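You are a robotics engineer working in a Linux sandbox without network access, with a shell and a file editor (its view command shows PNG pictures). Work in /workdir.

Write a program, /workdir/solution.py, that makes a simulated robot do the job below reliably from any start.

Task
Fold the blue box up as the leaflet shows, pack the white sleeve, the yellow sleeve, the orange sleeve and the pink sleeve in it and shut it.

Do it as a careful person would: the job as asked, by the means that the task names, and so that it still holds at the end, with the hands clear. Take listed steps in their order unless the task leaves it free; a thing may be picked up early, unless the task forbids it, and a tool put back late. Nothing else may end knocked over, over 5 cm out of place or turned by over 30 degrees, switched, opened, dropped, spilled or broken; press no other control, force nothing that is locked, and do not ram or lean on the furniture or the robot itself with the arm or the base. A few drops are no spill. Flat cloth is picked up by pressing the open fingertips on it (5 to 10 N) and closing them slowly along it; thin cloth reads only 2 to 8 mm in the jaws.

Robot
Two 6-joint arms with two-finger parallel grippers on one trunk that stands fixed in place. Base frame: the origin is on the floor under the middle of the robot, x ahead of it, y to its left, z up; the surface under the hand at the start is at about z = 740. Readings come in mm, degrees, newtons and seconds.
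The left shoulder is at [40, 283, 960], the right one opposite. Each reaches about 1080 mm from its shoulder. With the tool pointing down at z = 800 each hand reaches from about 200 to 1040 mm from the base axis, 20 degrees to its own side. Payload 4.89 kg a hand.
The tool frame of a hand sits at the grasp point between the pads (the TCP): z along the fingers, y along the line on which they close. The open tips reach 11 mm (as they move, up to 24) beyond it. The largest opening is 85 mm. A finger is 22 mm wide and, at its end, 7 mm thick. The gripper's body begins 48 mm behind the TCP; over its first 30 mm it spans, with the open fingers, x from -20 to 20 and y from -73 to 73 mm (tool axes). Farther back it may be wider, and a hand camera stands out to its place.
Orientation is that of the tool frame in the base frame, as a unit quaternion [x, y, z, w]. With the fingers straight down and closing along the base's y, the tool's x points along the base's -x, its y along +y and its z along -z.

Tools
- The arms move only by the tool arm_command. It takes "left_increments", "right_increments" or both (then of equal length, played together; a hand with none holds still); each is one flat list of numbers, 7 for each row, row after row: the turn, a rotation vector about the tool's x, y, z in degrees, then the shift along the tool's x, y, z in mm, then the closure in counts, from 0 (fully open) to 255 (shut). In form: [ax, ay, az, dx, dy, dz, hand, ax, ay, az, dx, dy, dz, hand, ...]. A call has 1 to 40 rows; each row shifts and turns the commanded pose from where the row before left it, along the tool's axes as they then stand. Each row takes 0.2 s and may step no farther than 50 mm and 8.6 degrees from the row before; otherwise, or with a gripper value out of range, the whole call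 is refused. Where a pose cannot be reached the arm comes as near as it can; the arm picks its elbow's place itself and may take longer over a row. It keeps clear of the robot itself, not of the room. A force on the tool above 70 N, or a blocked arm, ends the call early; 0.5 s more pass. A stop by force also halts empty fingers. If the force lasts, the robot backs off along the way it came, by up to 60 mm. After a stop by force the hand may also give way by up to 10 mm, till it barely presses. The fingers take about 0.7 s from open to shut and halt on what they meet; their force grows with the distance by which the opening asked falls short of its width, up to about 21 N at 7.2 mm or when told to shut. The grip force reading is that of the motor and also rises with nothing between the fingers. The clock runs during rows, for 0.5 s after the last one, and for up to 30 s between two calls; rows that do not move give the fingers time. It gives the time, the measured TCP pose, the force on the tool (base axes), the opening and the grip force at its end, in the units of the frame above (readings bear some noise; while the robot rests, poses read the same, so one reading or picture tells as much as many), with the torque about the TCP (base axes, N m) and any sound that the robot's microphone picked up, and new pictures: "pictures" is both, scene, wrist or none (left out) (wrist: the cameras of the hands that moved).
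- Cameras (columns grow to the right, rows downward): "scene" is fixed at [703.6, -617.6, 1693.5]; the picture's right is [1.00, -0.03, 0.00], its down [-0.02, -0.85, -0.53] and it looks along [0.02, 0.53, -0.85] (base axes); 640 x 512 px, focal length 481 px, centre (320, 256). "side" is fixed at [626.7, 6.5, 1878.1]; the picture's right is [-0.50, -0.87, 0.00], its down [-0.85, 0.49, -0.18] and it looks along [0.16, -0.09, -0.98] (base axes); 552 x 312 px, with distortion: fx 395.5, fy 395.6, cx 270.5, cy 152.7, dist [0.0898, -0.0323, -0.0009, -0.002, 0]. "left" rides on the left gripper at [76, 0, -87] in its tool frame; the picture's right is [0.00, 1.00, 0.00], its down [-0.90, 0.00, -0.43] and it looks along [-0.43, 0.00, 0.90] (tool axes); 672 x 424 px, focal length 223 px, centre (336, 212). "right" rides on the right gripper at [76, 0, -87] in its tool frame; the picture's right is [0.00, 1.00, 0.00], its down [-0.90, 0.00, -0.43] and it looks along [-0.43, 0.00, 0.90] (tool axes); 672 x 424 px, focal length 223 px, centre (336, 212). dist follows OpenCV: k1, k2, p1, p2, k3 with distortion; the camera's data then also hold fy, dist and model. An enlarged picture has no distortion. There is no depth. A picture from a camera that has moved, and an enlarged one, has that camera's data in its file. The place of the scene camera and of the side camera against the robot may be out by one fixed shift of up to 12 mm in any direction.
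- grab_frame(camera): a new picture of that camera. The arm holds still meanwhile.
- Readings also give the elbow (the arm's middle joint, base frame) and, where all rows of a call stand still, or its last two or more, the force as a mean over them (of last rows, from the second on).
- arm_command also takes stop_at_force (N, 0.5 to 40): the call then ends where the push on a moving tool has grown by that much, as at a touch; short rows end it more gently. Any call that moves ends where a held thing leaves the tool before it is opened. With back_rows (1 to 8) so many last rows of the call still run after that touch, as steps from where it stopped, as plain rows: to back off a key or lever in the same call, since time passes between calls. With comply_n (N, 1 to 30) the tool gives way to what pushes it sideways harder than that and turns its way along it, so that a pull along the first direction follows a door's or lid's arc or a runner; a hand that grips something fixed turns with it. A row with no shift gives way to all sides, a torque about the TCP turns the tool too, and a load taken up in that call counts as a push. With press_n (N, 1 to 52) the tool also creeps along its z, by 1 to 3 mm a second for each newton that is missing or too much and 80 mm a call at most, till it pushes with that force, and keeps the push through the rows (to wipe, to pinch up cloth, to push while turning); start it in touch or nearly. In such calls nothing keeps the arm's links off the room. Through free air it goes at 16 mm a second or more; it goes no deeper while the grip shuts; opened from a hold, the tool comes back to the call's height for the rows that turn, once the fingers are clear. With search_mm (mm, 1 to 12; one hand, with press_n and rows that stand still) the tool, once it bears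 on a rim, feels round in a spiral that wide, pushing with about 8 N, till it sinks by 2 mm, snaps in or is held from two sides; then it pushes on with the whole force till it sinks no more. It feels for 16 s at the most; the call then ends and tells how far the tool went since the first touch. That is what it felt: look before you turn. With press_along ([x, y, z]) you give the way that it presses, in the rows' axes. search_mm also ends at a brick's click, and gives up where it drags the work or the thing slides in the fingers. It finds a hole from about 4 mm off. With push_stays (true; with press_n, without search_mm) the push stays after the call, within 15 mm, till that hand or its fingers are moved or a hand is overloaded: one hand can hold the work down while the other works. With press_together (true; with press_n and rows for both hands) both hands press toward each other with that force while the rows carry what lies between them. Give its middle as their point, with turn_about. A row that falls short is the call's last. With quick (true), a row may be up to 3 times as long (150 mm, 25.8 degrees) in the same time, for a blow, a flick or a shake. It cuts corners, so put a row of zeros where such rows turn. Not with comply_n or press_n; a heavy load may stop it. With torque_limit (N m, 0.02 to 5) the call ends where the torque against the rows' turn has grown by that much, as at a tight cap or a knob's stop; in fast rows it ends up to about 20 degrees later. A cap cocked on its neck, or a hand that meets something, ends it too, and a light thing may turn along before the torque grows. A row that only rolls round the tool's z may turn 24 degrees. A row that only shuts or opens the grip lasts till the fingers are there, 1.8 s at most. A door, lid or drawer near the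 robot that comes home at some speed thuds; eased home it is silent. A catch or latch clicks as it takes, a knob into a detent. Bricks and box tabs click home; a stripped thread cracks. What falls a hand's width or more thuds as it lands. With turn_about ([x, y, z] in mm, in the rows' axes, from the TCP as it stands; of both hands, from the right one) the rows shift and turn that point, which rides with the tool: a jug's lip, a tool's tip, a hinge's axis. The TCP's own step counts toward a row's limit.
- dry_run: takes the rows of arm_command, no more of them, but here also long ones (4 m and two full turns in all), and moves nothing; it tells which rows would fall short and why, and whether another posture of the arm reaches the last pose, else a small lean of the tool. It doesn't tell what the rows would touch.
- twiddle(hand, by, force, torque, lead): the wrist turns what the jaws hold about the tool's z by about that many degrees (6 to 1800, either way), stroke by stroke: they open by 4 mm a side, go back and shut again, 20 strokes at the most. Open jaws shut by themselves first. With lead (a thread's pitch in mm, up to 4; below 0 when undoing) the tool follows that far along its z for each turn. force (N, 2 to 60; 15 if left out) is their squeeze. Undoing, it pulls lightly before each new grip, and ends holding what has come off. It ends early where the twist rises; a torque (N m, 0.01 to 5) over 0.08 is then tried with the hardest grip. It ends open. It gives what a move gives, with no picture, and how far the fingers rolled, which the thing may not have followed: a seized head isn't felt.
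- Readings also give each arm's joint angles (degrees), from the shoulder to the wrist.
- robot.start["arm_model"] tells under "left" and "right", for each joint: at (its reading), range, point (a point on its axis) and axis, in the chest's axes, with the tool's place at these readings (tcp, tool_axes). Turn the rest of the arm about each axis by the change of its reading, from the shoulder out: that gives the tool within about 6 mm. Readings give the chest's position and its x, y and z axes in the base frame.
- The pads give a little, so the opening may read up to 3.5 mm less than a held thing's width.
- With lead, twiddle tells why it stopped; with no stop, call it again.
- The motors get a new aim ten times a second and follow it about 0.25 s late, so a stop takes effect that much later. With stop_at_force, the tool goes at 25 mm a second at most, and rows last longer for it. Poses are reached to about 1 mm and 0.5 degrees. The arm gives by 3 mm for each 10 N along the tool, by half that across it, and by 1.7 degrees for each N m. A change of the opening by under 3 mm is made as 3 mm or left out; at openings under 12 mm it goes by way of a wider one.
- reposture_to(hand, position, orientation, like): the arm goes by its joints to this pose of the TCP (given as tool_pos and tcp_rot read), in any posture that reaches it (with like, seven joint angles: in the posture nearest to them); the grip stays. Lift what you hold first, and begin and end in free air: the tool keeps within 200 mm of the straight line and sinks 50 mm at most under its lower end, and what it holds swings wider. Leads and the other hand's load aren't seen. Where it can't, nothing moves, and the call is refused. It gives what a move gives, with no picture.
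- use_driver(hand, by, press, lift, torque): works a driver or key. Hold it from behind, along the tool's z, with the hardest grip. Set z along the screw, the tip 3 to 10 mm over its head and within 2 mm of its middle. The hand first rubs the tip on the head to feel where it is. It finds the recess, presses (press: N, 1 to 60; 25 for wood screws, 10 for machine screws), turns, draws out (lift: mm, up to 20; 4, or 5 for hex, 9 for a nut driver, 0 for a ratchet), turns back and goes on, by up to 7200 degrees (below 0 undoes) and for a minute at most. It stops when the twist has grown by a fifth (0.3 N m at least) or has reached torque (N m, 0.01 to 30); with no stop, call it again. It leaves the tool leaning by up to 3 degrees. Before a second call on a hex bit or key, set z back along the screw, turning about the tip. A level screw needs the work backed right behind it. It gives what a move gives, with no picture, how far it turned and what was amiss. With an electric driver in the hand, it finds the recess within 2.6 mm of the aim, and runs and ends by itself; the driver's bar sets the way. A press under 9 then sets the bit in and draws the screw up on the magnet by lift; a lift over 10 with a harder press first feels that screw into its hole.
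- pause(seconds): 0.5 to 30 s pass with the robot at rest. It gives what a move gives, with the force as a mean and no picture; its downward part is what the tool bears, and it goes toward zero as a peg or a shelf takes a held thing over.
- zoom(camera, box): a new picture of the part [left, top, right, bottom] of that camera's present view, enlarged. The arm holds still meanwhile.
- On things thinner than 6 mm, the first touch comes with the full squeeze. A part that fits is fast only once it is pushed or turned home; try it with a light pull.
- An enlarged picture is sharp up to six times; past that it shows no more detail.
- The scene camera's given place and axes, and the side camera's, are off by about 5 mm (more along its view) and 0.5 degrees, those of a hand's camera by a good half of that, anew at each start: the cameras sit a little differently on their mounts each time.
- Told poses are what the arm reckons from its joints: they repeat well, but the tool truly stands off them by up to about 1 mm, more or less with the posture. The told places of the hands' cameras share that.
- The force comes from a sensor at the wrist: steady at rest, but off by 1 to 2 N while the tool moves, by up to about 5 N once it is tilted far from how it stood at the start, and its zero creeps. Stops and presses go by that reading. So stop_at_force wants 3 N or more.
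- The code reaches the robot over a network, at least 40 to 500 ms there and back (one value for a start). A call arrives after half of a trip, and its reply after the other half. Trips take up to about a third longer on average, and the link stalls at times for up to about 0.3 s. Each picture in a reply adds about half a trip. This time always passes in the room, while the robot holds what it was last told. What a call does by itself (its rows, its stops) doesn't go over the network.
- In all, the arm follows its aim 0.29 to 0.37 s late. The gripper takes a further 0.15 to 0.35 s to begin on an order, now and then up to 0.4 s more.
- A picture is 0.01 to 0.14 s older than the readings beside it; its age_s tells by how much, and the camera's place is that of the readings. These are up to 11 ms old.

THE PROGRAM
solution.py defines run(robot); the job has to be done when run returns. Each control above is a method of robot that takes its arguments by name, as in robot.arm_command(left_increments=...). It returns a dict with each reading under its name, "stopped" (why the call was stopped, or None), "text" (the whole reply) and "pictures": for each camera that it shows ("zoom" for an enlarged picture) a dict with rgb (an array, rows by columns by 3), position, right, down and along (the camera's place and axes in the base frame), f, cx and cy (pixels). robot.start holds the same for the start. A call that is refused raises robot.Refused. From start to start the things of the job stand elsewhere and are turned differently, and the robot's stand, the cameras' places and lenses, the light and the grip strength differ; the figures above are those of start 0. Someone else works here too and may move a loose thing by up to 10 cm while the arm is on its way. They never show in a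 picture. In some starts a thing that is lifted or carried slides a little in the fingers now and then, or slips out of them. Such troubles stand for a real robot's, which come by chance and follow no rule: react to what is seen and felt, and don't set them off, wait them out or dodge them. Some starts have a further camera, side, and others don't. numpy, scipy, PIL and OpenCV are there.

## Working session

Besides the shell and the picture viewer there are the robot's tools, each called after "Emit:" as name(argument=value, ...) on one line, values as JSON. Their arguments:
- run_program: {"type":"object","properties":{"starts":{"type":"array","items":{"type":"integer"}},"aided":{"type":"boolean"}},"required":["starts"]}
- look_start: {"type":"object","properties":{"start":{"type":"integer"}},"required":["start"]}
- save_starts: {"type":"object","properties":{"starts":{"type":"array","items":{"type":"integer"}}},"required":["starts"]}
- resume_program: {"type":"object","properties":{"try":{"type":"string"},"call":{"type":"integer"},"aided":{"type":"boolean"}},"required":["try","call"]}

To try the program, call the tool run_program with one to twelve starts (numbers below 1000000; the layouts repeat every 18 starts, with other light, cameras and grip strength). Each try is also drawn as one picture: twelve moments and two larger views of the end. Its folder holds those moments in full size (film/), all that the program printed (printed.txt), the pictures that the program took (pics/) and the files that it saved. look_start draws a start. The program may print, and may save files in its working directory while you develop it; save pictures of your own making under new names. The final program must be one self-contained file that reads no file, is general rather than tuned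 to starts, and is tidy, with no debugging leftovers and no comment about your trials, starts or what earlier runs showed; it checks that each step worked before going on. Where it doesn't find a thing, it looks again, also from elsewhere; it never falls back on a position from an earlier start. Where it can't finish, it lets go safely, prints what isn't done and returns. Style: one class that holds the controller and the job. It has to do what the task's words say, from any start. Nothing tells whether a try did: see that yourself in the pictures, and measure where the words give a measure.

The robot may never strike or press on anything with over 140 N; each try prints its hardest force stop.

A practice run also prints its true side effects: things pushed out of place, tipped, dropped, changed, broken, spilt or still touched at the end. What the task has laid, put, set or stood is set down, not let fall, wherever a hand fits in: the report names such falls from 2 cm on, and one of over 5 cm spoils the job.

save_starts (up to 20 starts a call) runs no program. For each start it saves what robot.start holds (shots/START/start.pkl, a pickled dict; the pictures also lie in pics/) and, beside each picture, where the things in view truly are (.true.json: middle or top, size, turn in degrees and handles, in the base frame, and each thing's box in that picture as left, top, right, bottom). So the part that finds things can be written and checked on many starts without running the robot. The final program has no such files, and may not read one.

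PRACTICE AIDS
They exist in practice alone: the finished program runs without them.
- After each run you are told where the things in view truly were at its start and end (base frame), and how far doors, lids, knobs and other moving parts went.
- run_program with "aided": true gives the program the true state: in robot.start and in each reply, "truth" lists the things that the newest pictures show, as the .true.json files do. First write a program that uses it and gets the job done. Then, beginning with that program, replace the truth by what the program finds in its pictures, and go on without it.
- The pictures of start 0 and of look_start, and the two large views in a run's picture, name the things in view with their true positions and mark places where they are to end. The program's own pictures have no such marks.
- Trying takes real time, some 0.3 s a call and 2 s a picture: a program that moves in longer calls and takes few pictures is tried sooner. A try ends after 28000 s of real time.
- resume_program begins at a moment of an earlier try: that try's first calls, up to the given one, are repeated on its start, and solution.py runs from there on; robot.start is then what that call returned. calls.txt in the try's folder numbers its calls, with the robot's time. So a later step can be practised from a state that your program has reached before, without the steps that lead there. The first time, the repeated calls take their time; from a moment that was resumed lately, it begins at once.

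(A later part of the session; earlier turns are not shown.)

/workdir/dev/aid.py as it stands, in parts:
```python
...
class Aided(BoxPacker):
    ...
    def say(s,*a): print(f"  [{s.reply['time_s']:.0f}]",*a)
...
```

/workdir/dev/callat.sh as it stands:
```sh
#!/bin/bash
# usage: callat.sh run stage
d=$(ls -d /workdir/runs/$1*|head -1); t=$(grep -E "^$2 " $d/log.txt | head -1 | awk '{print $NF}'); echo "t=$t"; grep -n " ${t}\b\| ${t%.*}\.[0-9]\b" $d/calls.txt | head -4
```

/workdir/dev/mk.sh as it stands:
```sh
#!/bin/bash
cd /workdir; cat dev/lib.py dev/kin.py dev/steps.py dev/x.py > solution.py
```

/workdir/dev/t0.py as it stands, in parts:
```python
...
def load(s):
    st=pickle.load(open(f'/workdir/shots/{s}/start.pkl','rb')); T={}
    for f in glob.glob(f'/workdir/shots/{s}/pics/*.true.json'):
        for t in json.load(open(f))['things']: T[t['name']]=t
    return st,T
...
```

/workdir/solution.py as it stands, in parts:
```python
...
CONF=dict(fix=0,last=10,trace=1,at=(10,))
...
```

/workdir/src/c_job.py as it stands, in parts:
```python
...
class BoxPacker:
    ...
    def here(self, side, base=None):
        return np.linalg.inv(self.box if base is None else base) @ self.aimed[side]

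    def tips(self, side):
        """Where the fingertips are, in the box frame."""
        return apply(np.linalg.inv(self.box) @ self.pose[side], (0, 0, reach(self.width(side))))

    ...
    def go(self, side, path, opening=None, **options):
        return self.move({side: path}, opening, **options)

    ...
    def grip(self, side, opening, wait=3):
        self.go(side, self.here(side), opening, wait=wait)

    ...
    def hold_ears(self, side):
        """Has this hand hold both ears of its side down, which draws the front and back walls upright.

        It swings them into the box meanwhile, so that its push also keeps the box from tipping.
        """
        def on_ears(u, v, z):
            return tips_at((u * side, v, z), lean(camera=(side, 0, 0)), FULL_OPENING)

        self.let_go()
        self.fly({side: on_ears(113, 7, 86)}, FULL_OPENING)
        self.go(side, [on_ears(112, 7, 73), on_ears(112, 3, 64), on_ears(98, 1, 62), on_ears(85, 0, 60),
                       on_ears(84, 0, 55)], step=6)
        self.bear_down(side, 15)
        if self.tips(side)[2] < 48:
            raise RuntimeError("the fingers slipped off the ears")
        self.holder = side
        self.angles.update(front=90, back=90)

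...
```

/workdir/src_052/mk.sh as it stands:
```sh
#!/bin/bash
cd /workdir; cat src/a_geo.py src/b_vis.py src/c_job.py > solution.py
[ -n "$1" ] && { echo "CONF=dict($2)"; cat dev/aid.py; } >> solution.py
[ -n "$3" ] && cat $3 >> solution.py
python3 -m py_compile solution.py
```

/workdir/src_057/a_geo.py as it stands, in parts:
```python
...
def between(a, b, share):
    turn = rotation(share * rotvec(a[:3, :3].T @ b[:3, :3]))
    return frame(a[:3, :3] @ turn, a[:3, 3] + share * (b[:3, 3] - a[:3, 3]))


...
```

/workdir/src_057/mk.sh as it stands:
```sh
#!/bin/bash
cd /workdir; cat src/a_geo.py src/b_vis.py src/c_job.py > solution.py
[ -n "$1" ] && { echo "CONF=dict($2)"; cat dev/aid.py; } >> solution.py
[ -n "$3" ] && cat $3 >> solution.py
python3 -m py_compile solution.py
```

```bash
cd /workdir && cut -c1-200 runs/060*/log.txt | sed -E 's/  */ /g' | head -14;  cut -c1-200 runs/060*/log.txt | sed -E 's/  */ /g; s/(be|fe)[LR] [0-9]+ //g' | grep -E "close_wal|heard|Could"
```

```text
state from /workdir/runs/057_start35/state.pkl stage 10
10 roll the left wall in 395.2
 [398] lift_off:735 l lid 8 beL 86 feL 86 bac 63 fro 72 inn 1 | d [-1.9 -0.7 0.7] tip [-43.2 5.7 132.5] w 51.3 F [-1. -0. -0.] H [-1. -1. 0.]
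 [398] lift_off:735 l lid 8 beL 86 feL 86 bac 63 fro 72 inn 1 | d [-1.9 -0.7 0.7] tip [-43.2 5.7 132.5] w 51.3 F [-1. -0. -0.] H [-1. -1. 0.]
 [401] hold_ears:761 r inn 1 top 48 beR 84 out 37 feR 84 lid 8 beL 86 feL 86 | d [-1.8 -1. 0.5] tip [114.2 7.7 85. ] w 85.1 F [-1. -0. 0.] H [-1. 0. -0.]
 [404] hold_ears:762 r beR 115 feR 115 out 37 inn 1 top 48 lid 8 bac 84 fro 84 | d [-1.8 -0.7 0.5] tip [84.8 0.1 56.5] w 87.1 F [-1. 0. 5.] H [-1. -0. -0.]
 [406] bear_down:727 r beR 115 feR 115 out 37 top 48 inn 1 lid 3 bac 90 fro 90 | d [-1.8 -0.7 0.5] tip [84.9 0.5 49.2] w 88.9 F [-2. -1. 8.] H [-1. -0. -1.]
 [408] bear_down:727 r beR 115 feR 115 out 37 top 48 inn 1 lid -0 bac 91 fro 91 | d [-1.8 -0.7 0.5] tip [84.6 0.4 47.9] w 88.9 F [-1. -1. 14.] H [-1. 0. -0.]
Could not roll the left wall in: the fingers slipped off the ears.
 [410] withdraw:781 l beR 115 feR 115 out 37 top 48 inn 1 lid -0 bac 91 fro 91 | d [-1.8 -0.7 0.5] tip [-43.4 5.2 135.6] w 65.1 F [-1. -0. -0.] H [-1. -2. 14.]
 [412] withdraw:782 l beR 115 feR 115 out 37 top 48 inn 1 lid -0 bac 91 fro 91 | d [-1.8 -0.7 0.5] tip [-43.7 5.2 205.3] w 65.1 F [-1. -1. -1.] H [-1. -1. 14.]
 [414] withdraw:781 r beR 115 feR 115 out 37 top 48 inn 1 lid -0 bac 91 fro 91 | d [-1.8 -0.7 0.5] tip [84.6 0.4 47.8] w 88.9 F [-1. -1. 14.] H [-1. -1. -0.]
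 [416] withdraw:782 r inn 1 beR 84 feR 85 top 48 out 37 lid 5 fro 79 bac 74 | d [-1.8 -0.7 0.5] tip [ 85.4 0.1 110.1] w 85.1 F [-1. -0. -0.] H [-1. -1. -1.]
 [419] withdraw:784 l inn 1 top 48 feR 85 feL 86 lid 5 | d [-2.2 -1. 0.5] tip [-225.1 -50.4 392.6] w 0.0 F [-2. 0. -1.] H [-2. -1. -0.]
Could not roll the left wall in: the fingers slipped off the ears.
 [464] close_wal:1244 l out 37 inn 1 top 48 | d [-3. -0.2 -0.2] tip [-106.5 -0.3 12.1] w 15.6 F [-0. 0. 5.] H [-1. -0. 16.]
 [467] close_wal:1247 l out 37 inn 1 top 48 | d [-2. -0.2 -0.2] tip [-111.1 -0. 12. ] w 6.4 F [-7. 0. -0.] H [ 2. -1. 15.]
 [483] ! heard: click, click
```

```bash
cd /workdir && sed -i 's/if self.tips(side)\[2\] < 48:/if self.tips(side)[2] < 40:/' src/c_job.py && cat > dev/x3.py <<'EOF'

_carry=BoxPacker.carry; _cnt={}
def carry(s,path,base=None,**o):
    k=_cnt[s.stage]=_cnt.get(s.stage,0)+1; d=CONF['drop'].get(s.stage)
    if d and d[0]==k:
        g=s.load.side; a=s.here(g,base); b=path[-1]@np.linalg.inv(s.load.grasp)
        s.go(g,between(a,b,d[1]),base=base); L,s.load=s.load,None; s.say('DROP at',s.tips(g)); s.grip(g,58,wait=4); s.grip(g,36); s.load=L
        raise RuntimeError('dropped')
    return _carry(s,path,base,**o)
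BoxPacker.carry=carry
EOF
dev/callat.sh 057_start39 13;  src/mk.sh aid "fix=0,drop={13:(3,0.1),14:(1,0.6),15:(2,0.85),17:(3,0.5)}" dev/x3.py
```

```text
t=571.6
280:280 571.6 s pause
281:281 571.8 s grab_frame
282:282 571.9 s grab_frame
```

Emit:
resume_program(try="057_start39", call=282, aided=true)

```text
start 39: the program ran to its end; ended at 898 s after 192 calls; force stops 0; side effects: full sleeve was dropped, not set down; full sleeve was dropped, not set down; white sleeve was let fall 6 cm into its place; orange sleeve was let fall 8 cm into its place; picture: runs/061_start39/film.png
truly, at the start (base frame, mm): blue box middle [682.0, -28.0, 741.0], turned -140.0 degrees; white sleeve middle [601.0, 242.0, 762.0], turned 55.0 degrees; blue box inside top [685.0, -31.0, 742.0], turned -140.0 degrees; yellow sleeve middle [661.0, 439.0, 762.0], turned 72.0 degrees; orange sleeve middle [590.0, -322.0, 762.0], turned -10.0 degrees; pink sleeve middle [627.0, -528.0, 762.0], turned -110.0 degrees; blue box left front ear middle [724.0, 149.0, 741.0], turned to -0.0 degrees (shut 90.0, open 0.0); blue box front wall middle [612.0, 56.0, 741.0], turned to 0.0 degrees (shut 90.0, open 0.0); blue box right back ear middle [639.0, -205.0, 741.0], turned to 0.0 degrees (shut 90.0, open 0.0); blue box right inner wall middle [521.0, -164.0, 741.0], turned to 0.0 degrees (shut 90.0, open 0.0); blue box right wall top middle [546.0, -142.0, 741.0], turned to 0.0 degrees (shut 90.0, open 0.0); blue box right lid wing middle [726.0, -281.0, 741.0], turned to 0.0 degrees (shut 90.0, open 0.0); blue box right outer wall middle [571.0, -121.0, 741.0], turned to 0.0 degrees (shut 90.0, open 0.0); blue box left outer wall middle [792.0, 65.0, 741.0],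 turned to 0.0 degrees (shut 90.0, open 0.0); blue box left wall top middle [818.0, 87.0, 741.0], turned to 0.0 degrees (shut 90.0, open 0.0); blue box left inner wall middle [843.0, 108.0, 741.0], turned to 0.0 degrees (shut 90.0, open 0.0)
truly, at the end (base frame, mm): blue box middle [622.0, -21.0, 741.0], turned -90.0 degrees; white sleeve middle [626.0, 55.0, 764.0], turned -2.0 degrees; blue box inside top [626.0, -21.0, 742.0], turned -90.0 degrees; yellow sleeve middle [633.0, -7.0, 764.0], turned -2.0 degrees; orange sleeve middle [615.0, -86.0, 764.0], turned 1.0 degrees; pink sleeve middle [627.0, -528.0, 762.0], turned -110.0 degrees; blue box right lid wing middle [716.0, -150.0, 883.0], turned to 1.1 degrees (shut 90.0, open 0.0); blue box left lid wing middle [719.0, 107.0, 883.0], turned to 0.1 degrees (shut 90.0, open 0.0); blue box tuck flap middle [738.0, -22.0, 982.0], turned to -0.0 degrees (shut 90.0, open 0.0); blue box right wall top middle [621.0, -132.0, 803.0], turned to 87.4 degrees (shut 90.0, open 0.0); blue box left wall top middle [623.0, 91.0, 803.0], turned to 88.5 degrees (shut 90.0, open 0.0); blue box lid middle [717.0, -21.0, 879.0], turned to -11.0 degrees (shut 90.0, open 0.0); blue box right front ear middle [579.0, -131.0, 770.0], turned to 89.7 degrees (shut 90.0, open 0.0); blue box right outer wall middle [621.0, -134.0, 772.0], turned to 89.6 degrees (shut 90.0, open 0.0); blue box right inner wall middle [621.0, -129.0, 773.0], turned to 91.9 degrees (shut 90.0, open 0.0); blue box left front ear middle [580.0, 91.0, 770.0], turned to 89.7 degrees (shut 90.0, open 0.0)
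truly, parts that move: blue box left front ear turns from 90 (shut) to 0 (open) degrees: -0 at the start, -9 to 159.2 on the way, 89.7 at the end; blue box front wall turns from 90 (shut) to 0 (open) degrees: 0 at the start, 0 to 142.4 on the way, 90.6 at the end; blue box right back ear turns from 90 (shut) to 0 (open) degrees: 0 at the start, -6.7 to 157.3 on the way, 89.7 at the end; blue box right inner wall turns from 90 (shut) to 0 (open) degrees: 0 at the start, -0.6 to 107.4 on the way, 91.9 at the end; blue box right wall top turns from 90 (shut) to 0 (open) degrees: 0 at the start, -0.4 to 103.1 on the way, 87.4 at the end; blue box right lid wing turns from 90 (shut) to 0 (open) degrees: 0 at the start, 0 to 1.9 on the way, 1.1 at the end; blue box right outer wall turns from 90 (shut) to 0 (open) degrees: 0 at the start, 0 to 90.4 on the way, 89.6 at the end; blue box left outer wall turns from 90 (shut) to 0 (open) degrees: 0 at the start, -0.1 to 91.2 on the way, 89.6 at the end
Could not make room for the last sleeve: the fingers met something beside the sleeves.
```

```bash
cd /workdir && cut -c1-170 runs/061*/log.txt | sed -E 's/  */ /g' | grep -v "box \["
```

```text
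state from /workdir/runs/057_start44/state.pkl stage 13
13 pack the white sleeve 571.9
 [576] MOVED white [679. 360. 762.] [771. 316. 762.]
 [576] MOVED yellow [693. 509. 762.] [661. 439. 762.]
 [576] MOVED orange [ 734. -334. 762.] [ 707. -404. 762.]
 [576] MOVED pink [ 668. -463. 762.] [ 627. -528. 762.]
 [576] refind white 104 err [2.3 1.5 0.6] 
 [579] refind white 1 err [3.3 1.1 0.4] 
 [600] DROP at [-66.5 -1.9 92.9]
Could not pack the white sleeve: dropped.
 [629] packed w [-75. 9. -1.] [-73. 4. -2.]
14 pack the yellow sleeve 628.8
 [633] refind yellow 78 err [-1.2 -4.4 0. ] 
 [650] DROP at [-350.9 8.3 104.9]
Could not pack the yellow sleeve: dropped.
 [699] ! stopped in row 4 (left hand): touch on the row's line, as far along as the tool got
 [711] packed w [-75. 9. -1.] [-76. 4. -1.] y [-7. 9. 1.] [-13. 11. -1.]
15 pack the orange sleeve 711.1
 [715] refind orange 74 err [ 4.7 0.5 -0.6] 
 [719] refind orange 2 err [ 3.3 -1.4 0. ] 
 [729] grasp True [-1.5 0. 20.1] 0 true [ 2.7 0.1 20.8] 0 BAD
 [738] DROP at [ 86. -6.3 100.4]
Could not pack the orange sleeve: dropped.
 [755] LOST [ 1. 620. 0.] err [4.3 2.6 1.3] BAD
 [781] packed w [-75. 9. -1.] [-76. 4. -1.] y [-7. 9. 1.] [-14. 11. -1.] o [64. -3. -9.] [68. -5. -0.]
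16 make room for the last sleeve 780.9
 [789] ! stopped in row 5 (right hand): touch on the row's line, as far along as the tool got
Could not make room for the last sleeve: the fingers met something beside the sleeves.
 [802] LOST [ 5. 622. 0.] err [-3.5 3.8 0.4] BAD
 [827] ! stopped in row 5 (right hand): touch on the row's line, as far along as the tool got
Could not make room for the last sleeve: the fingers met something beside the sleeves.
 [840] LOST [ 10. 621. 0.] err [-3.8 3.8 0.5] BAD
 [864] ! stopped in row 5 (right hand): touch on the row's line, as far along as the tool got
Could not make room for the last sleeve: the fingers met something beside the sleeves.
 [888] ! stopped in row 5 (right hand): touch on the row's line, as far along as the tool got
Could not make room for the last sleeve: the fingers met something beside the sleeves.
```

```bash
cd /workdir && for f in runs/0{3,4,5}*/log.txt; do grep -H -E "grasp|grip" $f | awk -F'true' '{split($2,a,/[][ ]+/); z=a[4]+0; if (z>22.5 && z!=26 || (z>15.5 && z<19)) print substr($0,6,110)}' | head -4; done | sed -E 's/ +/ /g' | head -30; awk '/^15 /{f=1} /^16 /{f=0} f' runs/057_start36/log.txt | cut -c1-120; awk '/^1 /{f=1} /^2 /{f=0} f' runs/057_start41/log.txt | cut -c1-120; grep -E " (6[5-9]|7[0-9]|8[0-9])\.[0-9] " runs/057_start41/calls.txt | tr '\n' ';'; echo; grep -E " (80[0-9]|81[0-9]|82[0-9])\.[0-9] " runs/057_start36/calls.txt | tr '\n' ';'
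```

```text
052_start14/log.txt: [706] grasp True [-7.3 2. 28.4] 10 true [-0.5 0.4 25.8] 0 BAD
052_start14/log.txt: [713] grasp True [-2.7 2. 27.9] 2 true [-0.4 -0. 26.2] 10 
052_start14/log.txt: [718] grasp True [ 1.5 3. 25.2] -2 true [ 0.2 0.1 26.3] 2 
052_start14/log.txt: [724] grasp True [-2.4 2. 28.3] 2 true [-0.5 0.2 26.3] 2 
053_start24/log.txt: [717] grasp True [ 4. 0. 22.1] -2 true [-0.8 -0.6 26.4] 0 BAD
053_start24/log.txt: [724] grasp True [ 4. 0. 22.1] -2 true [-1.3 0.2 25.8] 0 BAD
053_start24/log.txt: [735] grasp True [ 4. 0. 22.1] -2 true [-2. 0. 25.9] 2 BAD
053_start25/log.txt: [45] grasp True [-1. 0. 17.1] 0 true [-0.9 -0.2 17.5] 0 
053_start25/log.txt: [847] grasp True [ 4. 0. 22.1] -2 true [ 0.2 -0.1 25.6] 0 BAD
053_start25/log.txt: [851] grasp True [ 0.1 0. 25.3] 0 true [ 0. -0.3 25.8] 0 
053_start28/log.txt: [857] grasp True [ 3. 0. 24.1] -2 true [-1. 0.2 26.4] 0 BAD
053_start28/log.txt: [861] grasp True [ 0.1 0. 26.2] 0 true [-0.8 -0. 26.8] 0 
053_start28/log.txt: [874] grasp True [ 0.2 0. 26.4] 0 true [-0.8 0. 26.5] 2 
057_start34/log.txt: [32] grasp True [ 3.2 0. 33.3] -2 true [ 0.5 0.4 36. ] 0 
057_start34/log.txt: [39] grasp True [-0.6 0. 37.5] 0 true [-1. -0.2 36.2] 2 
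057_start34/log.txt: [92] grasp True [ 0.5 0. 36.5] 0 true [-2.4 0.1 36.7] 0 
057_start34/log.txt: [98] grasp True [-3.5 0. 40.5] 2 true [-2.6 -0.7 36.1] 0 BAD
057_start36/log.txt: [828] grasp True [ 1. 0. 26.1] -2 true [-1.9 0.2 26.8] 1 
057_start41/log.txt: [76] grasp True [-0.8 0. 32.5] 2 true [-3.6 0.6 31.8] 0 
15 pack the orange sleeve 799.8
  [822] box [ -1. 618.  -0.] err [-0.1  1.7  0.6] 
  [828] grasp True [ 1.   0.  26.1] -2 true [-1.9  0.2 26.8] 1 
  [835] ! stopped in row 4 (right hand): touch on the row's line, as far along as the tool got
  [844] packed w [-70.   7.  -1.] [-69.   8.  -1.] y [-10.   7.  -4.] [-10.  10.  -1.] o [52. 10. -1.] [52. 11.  1.]
1 set sleeves out of the way 14.6
  [49] ! stopped in row 5 (right hand): touch on the row's line, as far along as the tool got
  [58] refind orange 2 err [-3.8  0.3  0. ] 
  [76] grasp True [-0.8  0.  32.5] 2 true [-3.6  0.6 31.8] 0 
  [86] ! stopped in row 5 (right hand): touch on the row's line, as far along as the tool got
  [91] refind orange 2 err [-2.7  0.4  0. ] 
40 65.6 s arm_command;41 66.9 s pause;42 67.3 s grab_frame;43 69.3 s arm_command;44 70.6 s pause;45 71.0 s grab_frame;46 74.4 s arm_command;47 75.8 s pause;48 76.1 s grab_frame;49 81.4 s arm_command;50 82.7 s pause;51 83.0 s grab_frame;52 85.8 s arm_command;53 87.7 s arm_command;54 89.4 s arm_command;
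386 803.0 s arm_command;387 804.1 s pause;388 804.3 s grab_frame;389 806.0 s arm_command;390 808.4 s arm_command;391 810.4 s arm_command;392 811.5 s pause;393 811.6 s grab_frame;394 813.8 s arm_command;395 815.0 s pause;396 815.1 s grab_frame;397 818.7 s arm_command;398 821.0 s arm_command;399 822.2 s pause;400 822.3 s grab_frame;401 822.9 s grab_frame;402 826.4 s arm_command;403 827.5 s pause;404 827.7 s grab_frame;grep: runs/03*/log.txt: No such file or directory
```

```bash
cd /workdir && ls && wc -l src/*.py && cat src/mk.sh
```

```text
__pycache__
dev
pics
runs
shots
solution.py
src
src_052
src_057
start0
  185 src/a_geo.py
  395 src/b_vis.py
  929 src/c_job.py
 1509 total
#!/bin/bash
cd /workdir; cat src/a_geo.py src/b_vis.py src/c_job.py > solution.py
[ -n "$1" ] && { echo "CONF=dict($2)"; cat dev/aid.py; } >> solution.py
[ -n "$3" ] && cat $3 >> solution.py
python3 -m py_compile solution.py
```

```bash
cd /workdir && cat src/a_geo.py && sed -n 1,420p src/c_job.py
```

```text
"""Fold a mailer box from its flat blank, pack four sleeves in it and shut it.

Lengths are in mm, angles in degrees. All places are given in the bench frame or the box frame.
The bench frame lies on the table top, with u to the robot's right, v ahead and z up. The box
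frame lies under the middle of the box's floor, with v toward the lid. The box is worked with
its front toward the robot, so one sign names both a side of the box and the hand that serves it.
"""
import re
from contextlib import suppress
from types import SimpleNamespace

import cv2
import numpy as np
from scipy.optimize import least_squares, linear_sum_assignment
from scipy.spatial.transform import Rotation

LEFT, RIGHT = -1, 1
HANDS = {LEFT: "left", RIGHT: "right"}
UP = np.array([0.0, 0.0, 1.0])
NEAR = (0, -1, 0)


# ------------------------------------------------------------------ poses

def vec(*values):
    return np.array(values, float)


def unit(v):
    return np.asarray(v, float) / np.linalg.norm(v)


def frame(axes=np.eye(3), origin=(0, 0, 0)):
    pose = np.eye(4)
    pose[:3, :3], pose[:3, 3] = axes, origin
    return pose


def rotation(rotvec):
    return Rotation.from_rotvec(np.radians(rotvec)).as_matrix()


def rotvec(axes):
    return np.degrees(Rotation.from_matrix(axes).as_rotvec())


def planar(u, v, yaw, z=0):
    return frame(rotation((0, 0, yaw)), (u, v, z))


def yaw_of(pose):
    return np.degrees(np.arctan2(pose[1, 0], pose[0, 0]))


def apply(pose, points):
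    return np.asarray(points, float) @ pose[:3, :3].T + pose[:3, 3]


def moved(pose, u=0, v=0, z=0):
    return frame(pose[:3, :3], pose[:3, 3] + (u, v, z))


def between(a, b, share):
    turn = rotation(share * rotvec(a[:3, :3].T @ b[:3, :3]))
    return frame(a[:3, :3] @ turn, a[:3, 3] + share * (b[:3, 3] - a[:3, 3]))


def apart(a, b):
    """Distance and angle between two poses."""
    return np.linalg.norm(a[:3, 3] - b[:3, 3]), np.linalg.norm(rotvec(a[:3, :3].T @ b[:3, :3]))


def span(first, last, step=7):
    return np.linspace(first, last, int(np.ceil(abs(last - first) / step)) + 1)


BENCH = planar(0, 0, -90, 740)


# ------------------------------------------------------------------ the gripper

FULL_OPENING = 85.2


def aim(fingers, camera):
    """Tool axes with the fingers along one direction and the camera toward another."""
    z = unit(fingers)
    x = unit(camera - z * (z @ camera))
    return np.column_stack([x, np.cross(z, x), z])


def lean(du=0, dv=0, camera=NEAR):
    """Tool axes pointing down, with the wrist leaning toward (du, dv)."""
    return aim((-du, -dv, -1), camera)


def reach(opening):
    """How far the fingertips stand beyond the TCP."""
    return np.sqrt(57.5 ** 2 - (opening / 2 - 5.7) ** 2) - 33


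def tips_at(point, axes, opening=0):
    return frame(axes, point - axes[:, 2] * reach(opening))


def vantage(eye, target):
    """The tool pose whose camera stands at eye and sees the target clear of the fingers."""
    sight = unit(vec(*target) - eye)
    ahead = unit(sight * (1, 1, 0))
    tilt = np.arccos(-sight[2]) - np.radians(12)
    axes = aim(ahead * np.sin(tilt) - UP * np.cos(tilt), -ahead)
    return frame(axes, eye - axes @ (76, 0, -87))


# ------------------------------------------------------------------ the box and the sleeves

CARD = 1.5
SLEEVE = vec(132, 44, 44)


def blank():
    """Each panel's parent, a point on its crease, its way out from there, and its outline."""
    def strip(u, v0, v1):
        return [(-u, v0), (u, v0), (u, v1), (-u, v1)]

    flap = [(101, 294.9), (101, 330), (98, 341), (90, 349), (79, 352)]
    notch = [(15, -140.5), (10, -132), (0, -128.5), (-10, -132), (-15, -140.5)]
    ear = [(111, 81), (182, 81), (185, 84), (185, 123), (160, 135.5), (111, 139.5)]
    wing = [(105, 291), (159, 272), (159, 208), (147, 182), (133, 160), (120, 147), (105, 142)]
    panels = {
        "floor": (None, None, None, strip(113.2, -78.3, 78.3)),
        "front": ("floor", (0, -78.3), (0, -1),
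                  [(-111, -78.3), (111, -78.3), (111, -140.5), *notch, (-111, -140.5)]),
        "back": ("floor", (0, 78.3), (0, 1), strip(111, 78.3, 140.5)),
        "lid": ("back", (0, 140.5), (0, 1), strip(105, 140.5, 294.9)),
        "flap": ("lid", (0, 294.9), (0, 1), flap + [(-u, v) for u, v in flap[::-1]]),
    }
    for side in HANDS:
        for name, parent, crease, outline in (
                ("front ear", "front", 111, [(u, -v) for u, v in ear]),
                ("back ear", "back", 111, ear),
                ("outer", "floor", 113.2, [(113.2, -78.5), (175.2, -78.5), (175.2, 78.5), (113.2, 78.5)]),
                ("top", ("outer", side), 175.2, [(175.2, -78), (180.1, -78), (180.1, 78), (175.2, 78)]),
                ("inner", ("top", side), 180.1, [(180.1, -76), (240.5, -73.5), (240.5, 73.5), (180.1, 76)]),
                ("wing", "lid", 105, wing)):
            panels[name, side] = (parent, (side * crease, 0), (side, 0), [(side * u, v) for u, v in outline])
    return panels


PANELS = blank()


def fold(angles):
    """Where each panel of the flat blank gets to, in the box frame, with its creases so bent."""
    poses = {}
    for name, (parent, crease, way, _) in PANELS.items():
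        if parent is None:
            poses[name] = frame(origin=(0, 0, CARD / 2))
        else:
            axes = rotation(angles.get(name, 0) * vec(way[1], -way[0], 0))
            poses[name] = poses[parent] @ frame(axes, vec(*crease, 0) - axes @ vec(*crease, 0))
    return poses


def poke(panel, spot, angles, axes, depth=0, gap=0, face=-1):
    """The pose in which shut fingers touch a spot of a panel's outer (-1) or inner (1) face.

    With depth, the tips go on past the spot, so that the panel rides on the fingers' flank.
    """
    pose = fold(angles)[panel]
    point, normal, wrist = apply(pose, (*spot, 0)), face * pose[:3, 2], -axes[:, 2]
    if depth:
        point = point - depth * unit(wrist - normal * max(0, wrist @ normal))
    half_width = 11 * abs(axes[:, 0] @ normal) + 7 * abs(axes[:, 1] @ normal)
    return tips_at(point + normal * (CARD / 2 + gap + half_width), axes)


def outline(panel):
    return np.array([(u, v, 0) for u, v in PANELS[panel][3]], float)


def rectangle(pose, length, width):
    return apply(pose, np.array([(-1, -1, 0), (1, -1, 0), (1, 1, 0), (-1, 1, 0)]) * (length / 2, width / 2, 0))


# ------------------------------------------------------------------ the job

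OVERHANG = 38
PACKING_PLACE = planar(0, 620, 0)
WORK_ZONE = np.array([(-345, -200, 0), (345, -200, 0), (335, 40, 0), (305, 150, 0), (220, 180, 0), (220, 370, 0),
                      (-220, 370, 0), (-220, 180, 0), (-305, 150, 0), (-335, 40, 0)], float)
SLOTS = {"white": -66, "yellow": -6, "orange": 53, "pink": 67.5}
SURVEY = [((200, 570, 380), (200, 650, 0)), ((300, 690, 420), (80, 690, 0)), ((500, 700, 430), (410, 700, 0))]
WORLD = np.eye(4)


class BoxPacker:
    def __init__(self, robot):
        self.robot = robot
        self.reply = self.pose = None
        self.settled = True
        self.clicks = 0
        self.read(robot.start)
        self.aimed = dict(self.pose)
        self.opening = {side: self.width(side) for side in HANDS}
        self.mount = {side: np.eye(4) for side in HANDS}
        self.colours = {}
        self.box = WORLD
        self.angles = {}
        self.doubts = {}
        self.locked = False
        self.edge = self.table = None
        self.sleeves = {}
        self.packed = {}
        self.holder = None
        self.load = None

    # -------------------------------------------------------------- the arms

    def read(self, reply):
        self.reply = reply
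        self.clicks += sum(sounds.count("click") for sounds in re.findall("heard:.*", reply["text"]))
        self.pose = {
            side: np.linalg.inv(BENCH) @ frame(Rotation.from_quat(reply[hand + "_tcp_rot"]).as_matrix(),
                                               reply[hand + "_tool_pos"])
            for side, hand in HANDS.items()}

    def width(self, side):
        return self.reply[HANDS[side] + "_grip_width"]

    def support(self, side):
        """The force that pushes a tool upward."""
        return self.reply[HANDS[side] + "_contact_force"][2]

    def here(self, side, base=None):
        return np.linalg.inv(self.box if base is None else base) @ self.aimed[side]

    def tips(self, side):
        """Where the fingertips are, in the box frame."""
        return apply(np.linalg.inv(self.box) @ self.pose[side], (0, 0, reach(self.width(side))))

    def settle(self, side):
        """Waits till a hand in free air is at rest, and takes its aim from where it stands."""
        if not self.settled:
            self.read(self.robot.pause(seconds=0.5))
            self.settled = True
        shift, turn = apart(self.aimed[side], self.pose[side])
        if shift > 1.2 or turn > 0.6:
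            self.aimed[side] = self.pose[side]

    def move(self, paths, opening=None, base=None, step=30, turn=7, wait=0, **options):
        """Takes the hands together along their paths; false if a touch ended that early.

        A path is a list of poses or of (pose, opening), in the box frame unless base says otherwise.
        """
        base = self.box if base is None else base
        goals = {}
        for side, path in paths.items():
            width = self.opening[side] if opening is None else opening
            path = [p if isinstance(p, tuple) else (p, width) for p in (path if isinstance(path, list) else [path])]
            goals[side] = [(base @ pose, width) for pose, width in path]
        rows, last = [], self.aimed
        for i in range(max(map(len, goals.values()))):
            goal = {side: path[min(i, len(path) - 1)] for side, path in goals.items()}
            gaps = np.array([apart(last[side], goal[side][0]) for side in goal])
            count = max(1, int(np.ceil((gaps / (step, turn)).max() - 1e-6)))
            rows += [{side: (between(last[side], pose, k / count), width) for side, (pose, width) in goal.items()}
                     for k in range(1, count + 1)]
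            last = {side: pose for side, (pose, _) in goal.items()}
        return self.play(rows + rows[-1:] * wait, options)

    def play(self, rows, options):
        while rows:
            batch, increments = rows[:40], {}
            for side in batch[0]:
                numbers = []
                for pose, width in (row[side] for row in batch):
                    change = np.linalg.inv(self.aimed[side]) @ pose
                    closure = np.clip(round(255 * (1 - width / FULL_OPENING)), 0, 255)
                    numbers += [*rotvec(change[:3, :3]), *change[:3, 3], closure]
                    self.aimed[side], self.opening[side] = pose, width
                increments[HANDS[side] + "_increments"] = [float(n) for n in numbers]
            self.read(self.robot.arm_command(**increments, **options))
            self.settled = False
            stopped, text = self.reply["stopped"], self.reply["text"]
            if stopped or "out of reach" in text:
                self.aimed.update({side: self.pose[side] for side in batch[0]})
            if not stopped:
                rows = rows[40:]
            elif "left the tool" in stopped and not self.load:
                row = re.search(r"row (\d+)", text)
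                rest = rows[max(0, int(row.group(1)) - 1) if row else 0:]
                return self.move({side: [row[side] for row in rest] for side in batch[0]},
                                 base=WORLD, step=45, turn=8, **options)
            elif "stop_at_force" in options and "as much as was asked" in text:
                return False
            else:
                raise RuntimeError("a move was stopped: " + stopped)
        return True

    def go(self, side, path, opening=None, **options):
        return self.move({side: path}, opening, **options)

    def both(self, path, opening=None, **options):
        return self.move({side: path(side) for side in HANDS}, opening, **options)

    def grip(self, side, opening, wait=3):
        self.go(side, self.here(side), opening, wait=wait)

    def fly(self, goals, opening=None, height=150, base=None):
        """Takes the hands up to a height, across, and down to their goals."""
        paths = {}
        for side, goal in goals.items():
            start = self.here(side, base)
            start, end = (moved(pose, z=max(0, height - pose[2, 3])) for pose in (start, goal))
            middle = between(start, end, 0.5)
            if apart(start, end)[1] > 110:
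                middle[:3, :3] = lean()
            paths[side] = [(start, self.opening[side]), middle, end, goal]
        self.move(paths, opening, base, step=45, turn=8.3)

    def touch_down(self, goals, opening, height=110):
        self.fly({side: moved(goal, z=70) for side, goal in goals.items()}, opening, height)
        if not self.move({side: moved(goal, z=7) for side, goal in goals.items()}, step=10, stop_at_force=6):
            raise RuntimeError("something is in the way of the fingers")
        self.move({side: moved(goal, z=-2) for side, goal in goals.items()}, step=4)

    def bear_down(self, side, force):
        """Has a hand push straight down, and keep doing so while the other one works."""
        down = -self.aimed[side][2, :3]
        for _ in range(3):
            self.go(side, self.here(side), wait=4, press_n=force, press_along=down.tolist(), push_stays=True)
            if self.support(side) > 0.6 * force:
                return
        raise RuntimeError("the fingers do not feel the card")

    def lift_off(self, side, rise):
        self.aimed[side] = self.pose[side]
        start = self.here(side)
        self.go(side, [moved(start, z=14), moved(start, z=rise)])
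        self.settle(side)

    def hold(self, side, u, v, axes, opening, force=15, height=110):
        """Holds card down that lies on the table."""
        low_corner = 11 * abs(axes[2, 0]) + 7 * abs(axes[2, 1])
        self.touch_down({side: tips_at((u, v, CARD + low_corner), axes, opening)}, opening, height)
        self.bear_down(side, force)
        self.holder = side

    def hold_floor(self, side):
        """Has this hand hold the box's floor down, and the other one free."""
        if self.holder != side:
            self.let_go()
            self.fly({-side: self.near_view(-side)}, 0)
            self.hold(side, 45 * side, 5, lean(), 36 if self.locked else 50, height=160)

    def hold_ears(self, side):
        """Has this hand hold both ears of its side down, which draws the front and back walls upright.

        It swings them into the box meanwhile, so that its push also keeps the box from tipping.
        """
        def on_ears(u, v, z):
            return tips_at((u * side, v, z), lean(camera=(side, 0, 0)), FULL_OPENING)

        self.let_go()
        self.fly({side: on_ears(113, 7, 86)}, FULL_OPENING)
        self.go(side, [on_ears(112, 7, 73), on_ears(112, 3, 64), on_ears(98, 1, 62), on_ears(85, 0, 60),
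                       on_ears(84, 0, 55)], step=6)
        self.bear_down(side, 15)
        if self.tips(side)[2] < 40:
            raise RuntimeError("the fingers slipped off the ears")
        self.holder = side
        self.angles.update(front=90, back=90)

    def let_go(self, rise=130):
        if self.holder:
            self.lift_off(self.holder, rise)
            self.holder = None

    def withdraw(self):
        """Puts back what is carried, and backs the hands out: last the one that holds the box down."""
        self.put_back()
        for side in sorted(HANDS, key=lambda side: side == self.holder):
            self.aimed[side] = start = self.pose[side]
            if start[2, 3] < 320:
                self.grip(side, min(FULL_OPENING, self.width(side) + 14))
                self.go(side, start @ frame(origin=(0, 0, -70)), base=WORLD, step=15)
        self.holder = None
        self.fly({side: self.high_view(side) for side in HANDS}, 0, 200)

    # -------------------------------------------------------------- looking

    @staticmethod
    def near_view(side, v=-10):
        return vantage(vec(270 * side, v, 300), (95 * side, v, 0))

    @staticmethod
    def high_view(side):
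        return vantage(vec(340 * side, -100, 450), (0, 40, 50))

    def picture(self, side):
        return self.robot.grab_frame(camera=HANDS[side])["pictures"][HANDS[side]]

    def shoot(self, side):
        self.settle(side)
        view = make_view(side, self.picture(side), self.mount[side])
        if side in self.colours:
            mark_card(view, *self.colours[side])
        return view

    def sweep(self, stations):
        """Pictures of the bench from both hands, at each (eye, target) of the right hand."""
        views = []
        for eye, target in stations:
            self.fly({side: vantage(vec(*eye) * (side, 1, 1), vec(*target) * (side, 1, 1)) for side in HANDS},
                     0, 300, WORLD)
            views += [self.shoot(side) for side in HANDS]
        return views

    def survey(self):
        """Finds the blank, the table and the sleeves, and sets the cameras right by the blank."""
        views = self.sweep(SURVEY)
        for side in HANDS:
            self.colours[side] = learn_colours([view for view in views if view.hand == side])
        for view in views:
            mark_card(view, *self.colours[view.hand])
        rough = search_box(views, planar(0, 660, 0), {}, 240, 180)
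        box, _, mounts, share = fit_box(views, rough, {}, {}, calibrate=True)
        if share < 0.75:
            raise RuntimeError("the blank was not found")
        self.box = box
        for view in views:
            view.pose = view.pose @ mounts[view.hand]
        self.mount = {side: self.mount[side] @ mounts[side] for side in HANDS}
        self.edge, left, right = find_table(views)
        self.table = np.array([(left, self.edge), (right, self.edge + 520)])
        self.name_sleeves(views)

    def on_table(self, points, margin):
        return ((points[..., :2] > self.table[0] + margin) & (points[..., :2] < self.table[1] - margin)).all(axis=-1)

    def free_of(self, sleeves):
        """The part of the map that is on the table and not at one of these sleeves."""
        taken = distance_map([rectangle(pose, *SLEEVE[:2]) for pose in sleeves]) < 10
        return self.on_table(MAP, 5) & ~taken

    def name_sleeves(self, views):
        names = [name for name in SLOTS if name not in self.packed]
        found = find_sleeves(views, self.free_of(self.box @ pose for pose in self.packed.values()), len(names))
        if len(found) < len(names):
            raise RuntimeError("a sleeve was not found")
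        unlike = [[tint_error(name, tint) for _, tint in found] for name in names]
        self.sleeves = {names[i]: found[k][0] for i, k in zip(*linear_sum_assignment(unlike))}

    def look(self, eyes, scans=None, height=150):
        """Measures the box from these tool poses; scans gives the creases in doubt and their ranges."""
        self.fly(eyes, 0, height)
        before = self.box
        if not self.locate([self.shoot(side) for side in eyes], scans or {}):
            raise RuntimeError("the box does not show as it should")
        if self.holder and apart(before, self.box)[0] > 30:
            raise RuntimeError("the box has moved")

    def find_box_again(self):
        """After a mishap, finds the box and how the creases stand that were being bent."""
        self.fly({side: self.high_view(side) for side in HANDS}, 0, 200)
        views = [self.shoot(side) for side in HANDS]
        if not (self.locate(views, self.doubts) or self.locate(views + self.sweep(SURVEY[1:]), self.doubts, 0.5)):
            raise RuntimeError("the box was not found")

    def locate(self, views, scans, least=0.68):
        """Fits the box to the pictures: from where it was, then from where a search puts it."""
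        loose = {"lid", *scans, *(name for name in ("front", "back") if name in self.angles and not self.locked)}

        def fit(box, angles, scans):
            return fit_box(views, box, scan_creases(views, box, angles, scans),
                           {name: 6 if name in loose else 1.5 for name in list(PANELS)[1:]})

        fits = [fit(self.box, self.angles, scans)]
        if fits[0][-1] < 0.8:
            scans = {**scans, "lid": scans.get("lid", self.angles.get("lid", 0) + vec(-16, 16))}
            fits.append(fit(self.box, self.angles, scans))
            if len(views) > 1:
                fits.append(fit(search_box(views, self.box, self.angles, 150, 50), self.angles, scans))
                fits.append(fit(*fits[-1][:2], scans))
        box, angles, _, share = max(fits, key=lambda fit: fit[-1])
        if share > least:
            self.box = box
            self.angles.update({name: angles[name] for name in loose})
        return share > least

    def expect(self, name, low, high=180):
        if not low <= self.angles[name] <= high:
            raise RuntimeError(f"the crease {name} stands at {self.angles[name]:.0f} degrees")

    # -------------------------------------------------------------- carrying sleeves

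    def refind(self, name, views):
        """Finds a sleeve again near where it lay, else anywhere; gives how far it has moved."""
        old = self.sleeves[name]
        others = [pose for other, pose in self.sleeves.items() if other != name]
        others += [self.box @ pose for pose in self.packed.values()]
        region = self.free_of(others) & (np.linalg.norm(MAP - old[:3, 3], axis=-1) < 140)
        found = [pose for pose, tint in find_sleeves(views, region, 3)
                 if tint_error(name, tint) < 0.65 and all(apart(pose, other)[0] > 30 for other in others)]
        if found:
            self.sleeves[name] = found[0]
            return apart(old, found[0])[0]
        self.name_sleeves(self.sweep([((330, 560, 400), (330, 640, 0)), ((500, 700, 430), (410, 700, 0))]))
        return np.inf

    @staticmethod
    def grip_on(sleeve, tips):
        """The tool pose that grips a lying sleeve with the fingertips at this height."""
        along = sleeve[:3, 0] * (1, 1, 0)
        along *= np.sign(along @ (0.15 * np.sign(sleeve[0, 3]), -1, 0))
        return tips_at((*sleeve[:2, 3], tips), lean(camera=along), SLEEVE[1])

    @staticmethod
    def true_grasp(tips):
        """The pose of a sleeve so gripped, in the tool's frame."""
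        return frame(np.diag([1.0, -1, -1]), (0, 0, reach(SLEEVE[1]) + tips - SLEEVE[2] / 2))

    def pick(self, name, tips):
        """Grips a sleeve by its middle; gives the hand."""
        for _ in range(6):
            side = LEFT if self.sleeves[name][0, 3] < 0 else RIGHT
            self.fly({side: moved(self.grip_on(self.sleeves[name], tips), z=100)}, 62, 150, WORLD)
            view = self.shoot(side)
            if self.refind(name, [view]) > 25:
                continue
            grip, grasp = self.grip_on(self.sleeves[name], tips), self.true_grasp(tips)
            self.go(side, moved(grip, z=60 - tips), base=WORLD)
            if self.go(side, grip, base=WORLD, step=10, stop_at_force=5):
                self.grip(side, 36)
                if self.take_up(side, name, grasp, print_on(view, grip @ grasp)):
                    return side
                self.grip(side, 62)
            self.lift_off(side, 90)
        raise RuntimeError(f"the {name} sleeve could not be gripped")

    def take_up(self, side, name, grasp, pattern):
        """Checks that the sleeve seen from above is in the fingers, and notes how its print looks there."""
        if abs(self.width(side) - SLEEVE[1]) > 4:
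            return False
        view = self.shoot(side)
        tool = self.pose[side]
        pose, likeness = climb(print_score(view, tool @ grasp, pattern), tool @ grasp, [((12, 1), (3, 1), (3, 1))])
        grasp[0, 3] = apply(np.linalg.inv(tool), pose[:3, 3])[0]
        if likeness > 0.45 and abs(grasp[0, 3]) < 10:
            self.load = SimpleNamespace(side=side, name=name, grasp=grasp, pattern=print_on(view, tool @ grasp))
        return self.load is not None

    def find_grasp(self, load):
        """Measures how a sleeve sits in the fingers by now; false if it is not there, or far askew."""
        if abs(self.width(load.side) - SLEEVE[1]) > 4:
            return False
        view = self.shoot(load.side)
        tool = self.pose[load.side]
        pose, likeness = fit_held_sleeve(view, tool @ load.grasp, load.pattern)
        if likeness > 0.5:
            load.grasp = np.linalg.inv(tool) @ pose
            load.grasp[1, 3] = 0
        return likeness > 0.5 and abs(load.grasp[0, 3]) < 25 and abs(load.grasp[2, 0]) < 0.25

    def carry(self, path, base=None, **options):
        """Takes the held sleeve along a path, allowing for how it has slid in the fingers by now."""
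        if not self.find_grasp(self.load):
            raise RuntimeError("the sleeve has slipped in the fingers")
        return self.go(self.load.side, [pose @ np.linalg.inv(self.load.grasp) for pose in path], base=base, **options)

    def set_down(self, goal, opening, base=None):
        """Lowers the held sleeve till it stands, and opens the fingers."""
        side = self.load.side
        self.carry([moved(goal, z=4), moved(goal, z=-1.5)], base, step=4, stop_at_force=4)
        if (self.here(side, base) @ self.load.grasp)[2, 3] > goal[2, 3] + 12:
            raise RuntimeError("the sleeve met something on its way down")
        self.sleeves[self.load.name] = self.pose[side] @ self.load.grasp
        self.load = None
        self.grip(side, opening, wait=2)

    def put_back(self):
        """Returns a carried sleeve to where it lay; if it has slipped out, notes where it fell."""
        load, self.load = self.load, None
        if load is None:
            return
        if abs(self.width(load.side) - SLEEVE[1]) < 4:
            grip = self.grip_on(self.sleeves[load.name], 0)
            goal = grip @ self.true_grasp(0) @ np.linalg.inv(load.grasp)
            self.fly({load.side: moved(goal, z=40)}, height=130, base=WORLD)
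            self.go(load.side, goal, base=WORLD, step=5, stop_at_force=4)
        fallen = self.pose[load.side] @ load.grasp
        self.sleeves[load.name] = planar(*fallen[:2, 3], yaw_of(fallen), SLEEVE[2] / 2)

    def clear_the_way(self):
        """Sets aside those sleeves that lie where the blank and the hands have to go."""
        goal = planar(0, self.edge + OVERHANG, 0)
        sweep = [apply(between(self.box, goal, share), outline(name))
                 for share in np.linspace(0, 1, 25) for name in PANELS]
        needed = distance_map(sweep + [apply(goal, WORK_ZONE)])
        for _ in range(8):
            in_the_way = [name for name, pose in self.sleeves.items() if room(needed, pose[None])[0] < 14]
            if not in_the_way:
                return
            self.set_aside(max(in_the_way, key=lambda name: abs(self.sleeves[name][0, 3])), needed)
```

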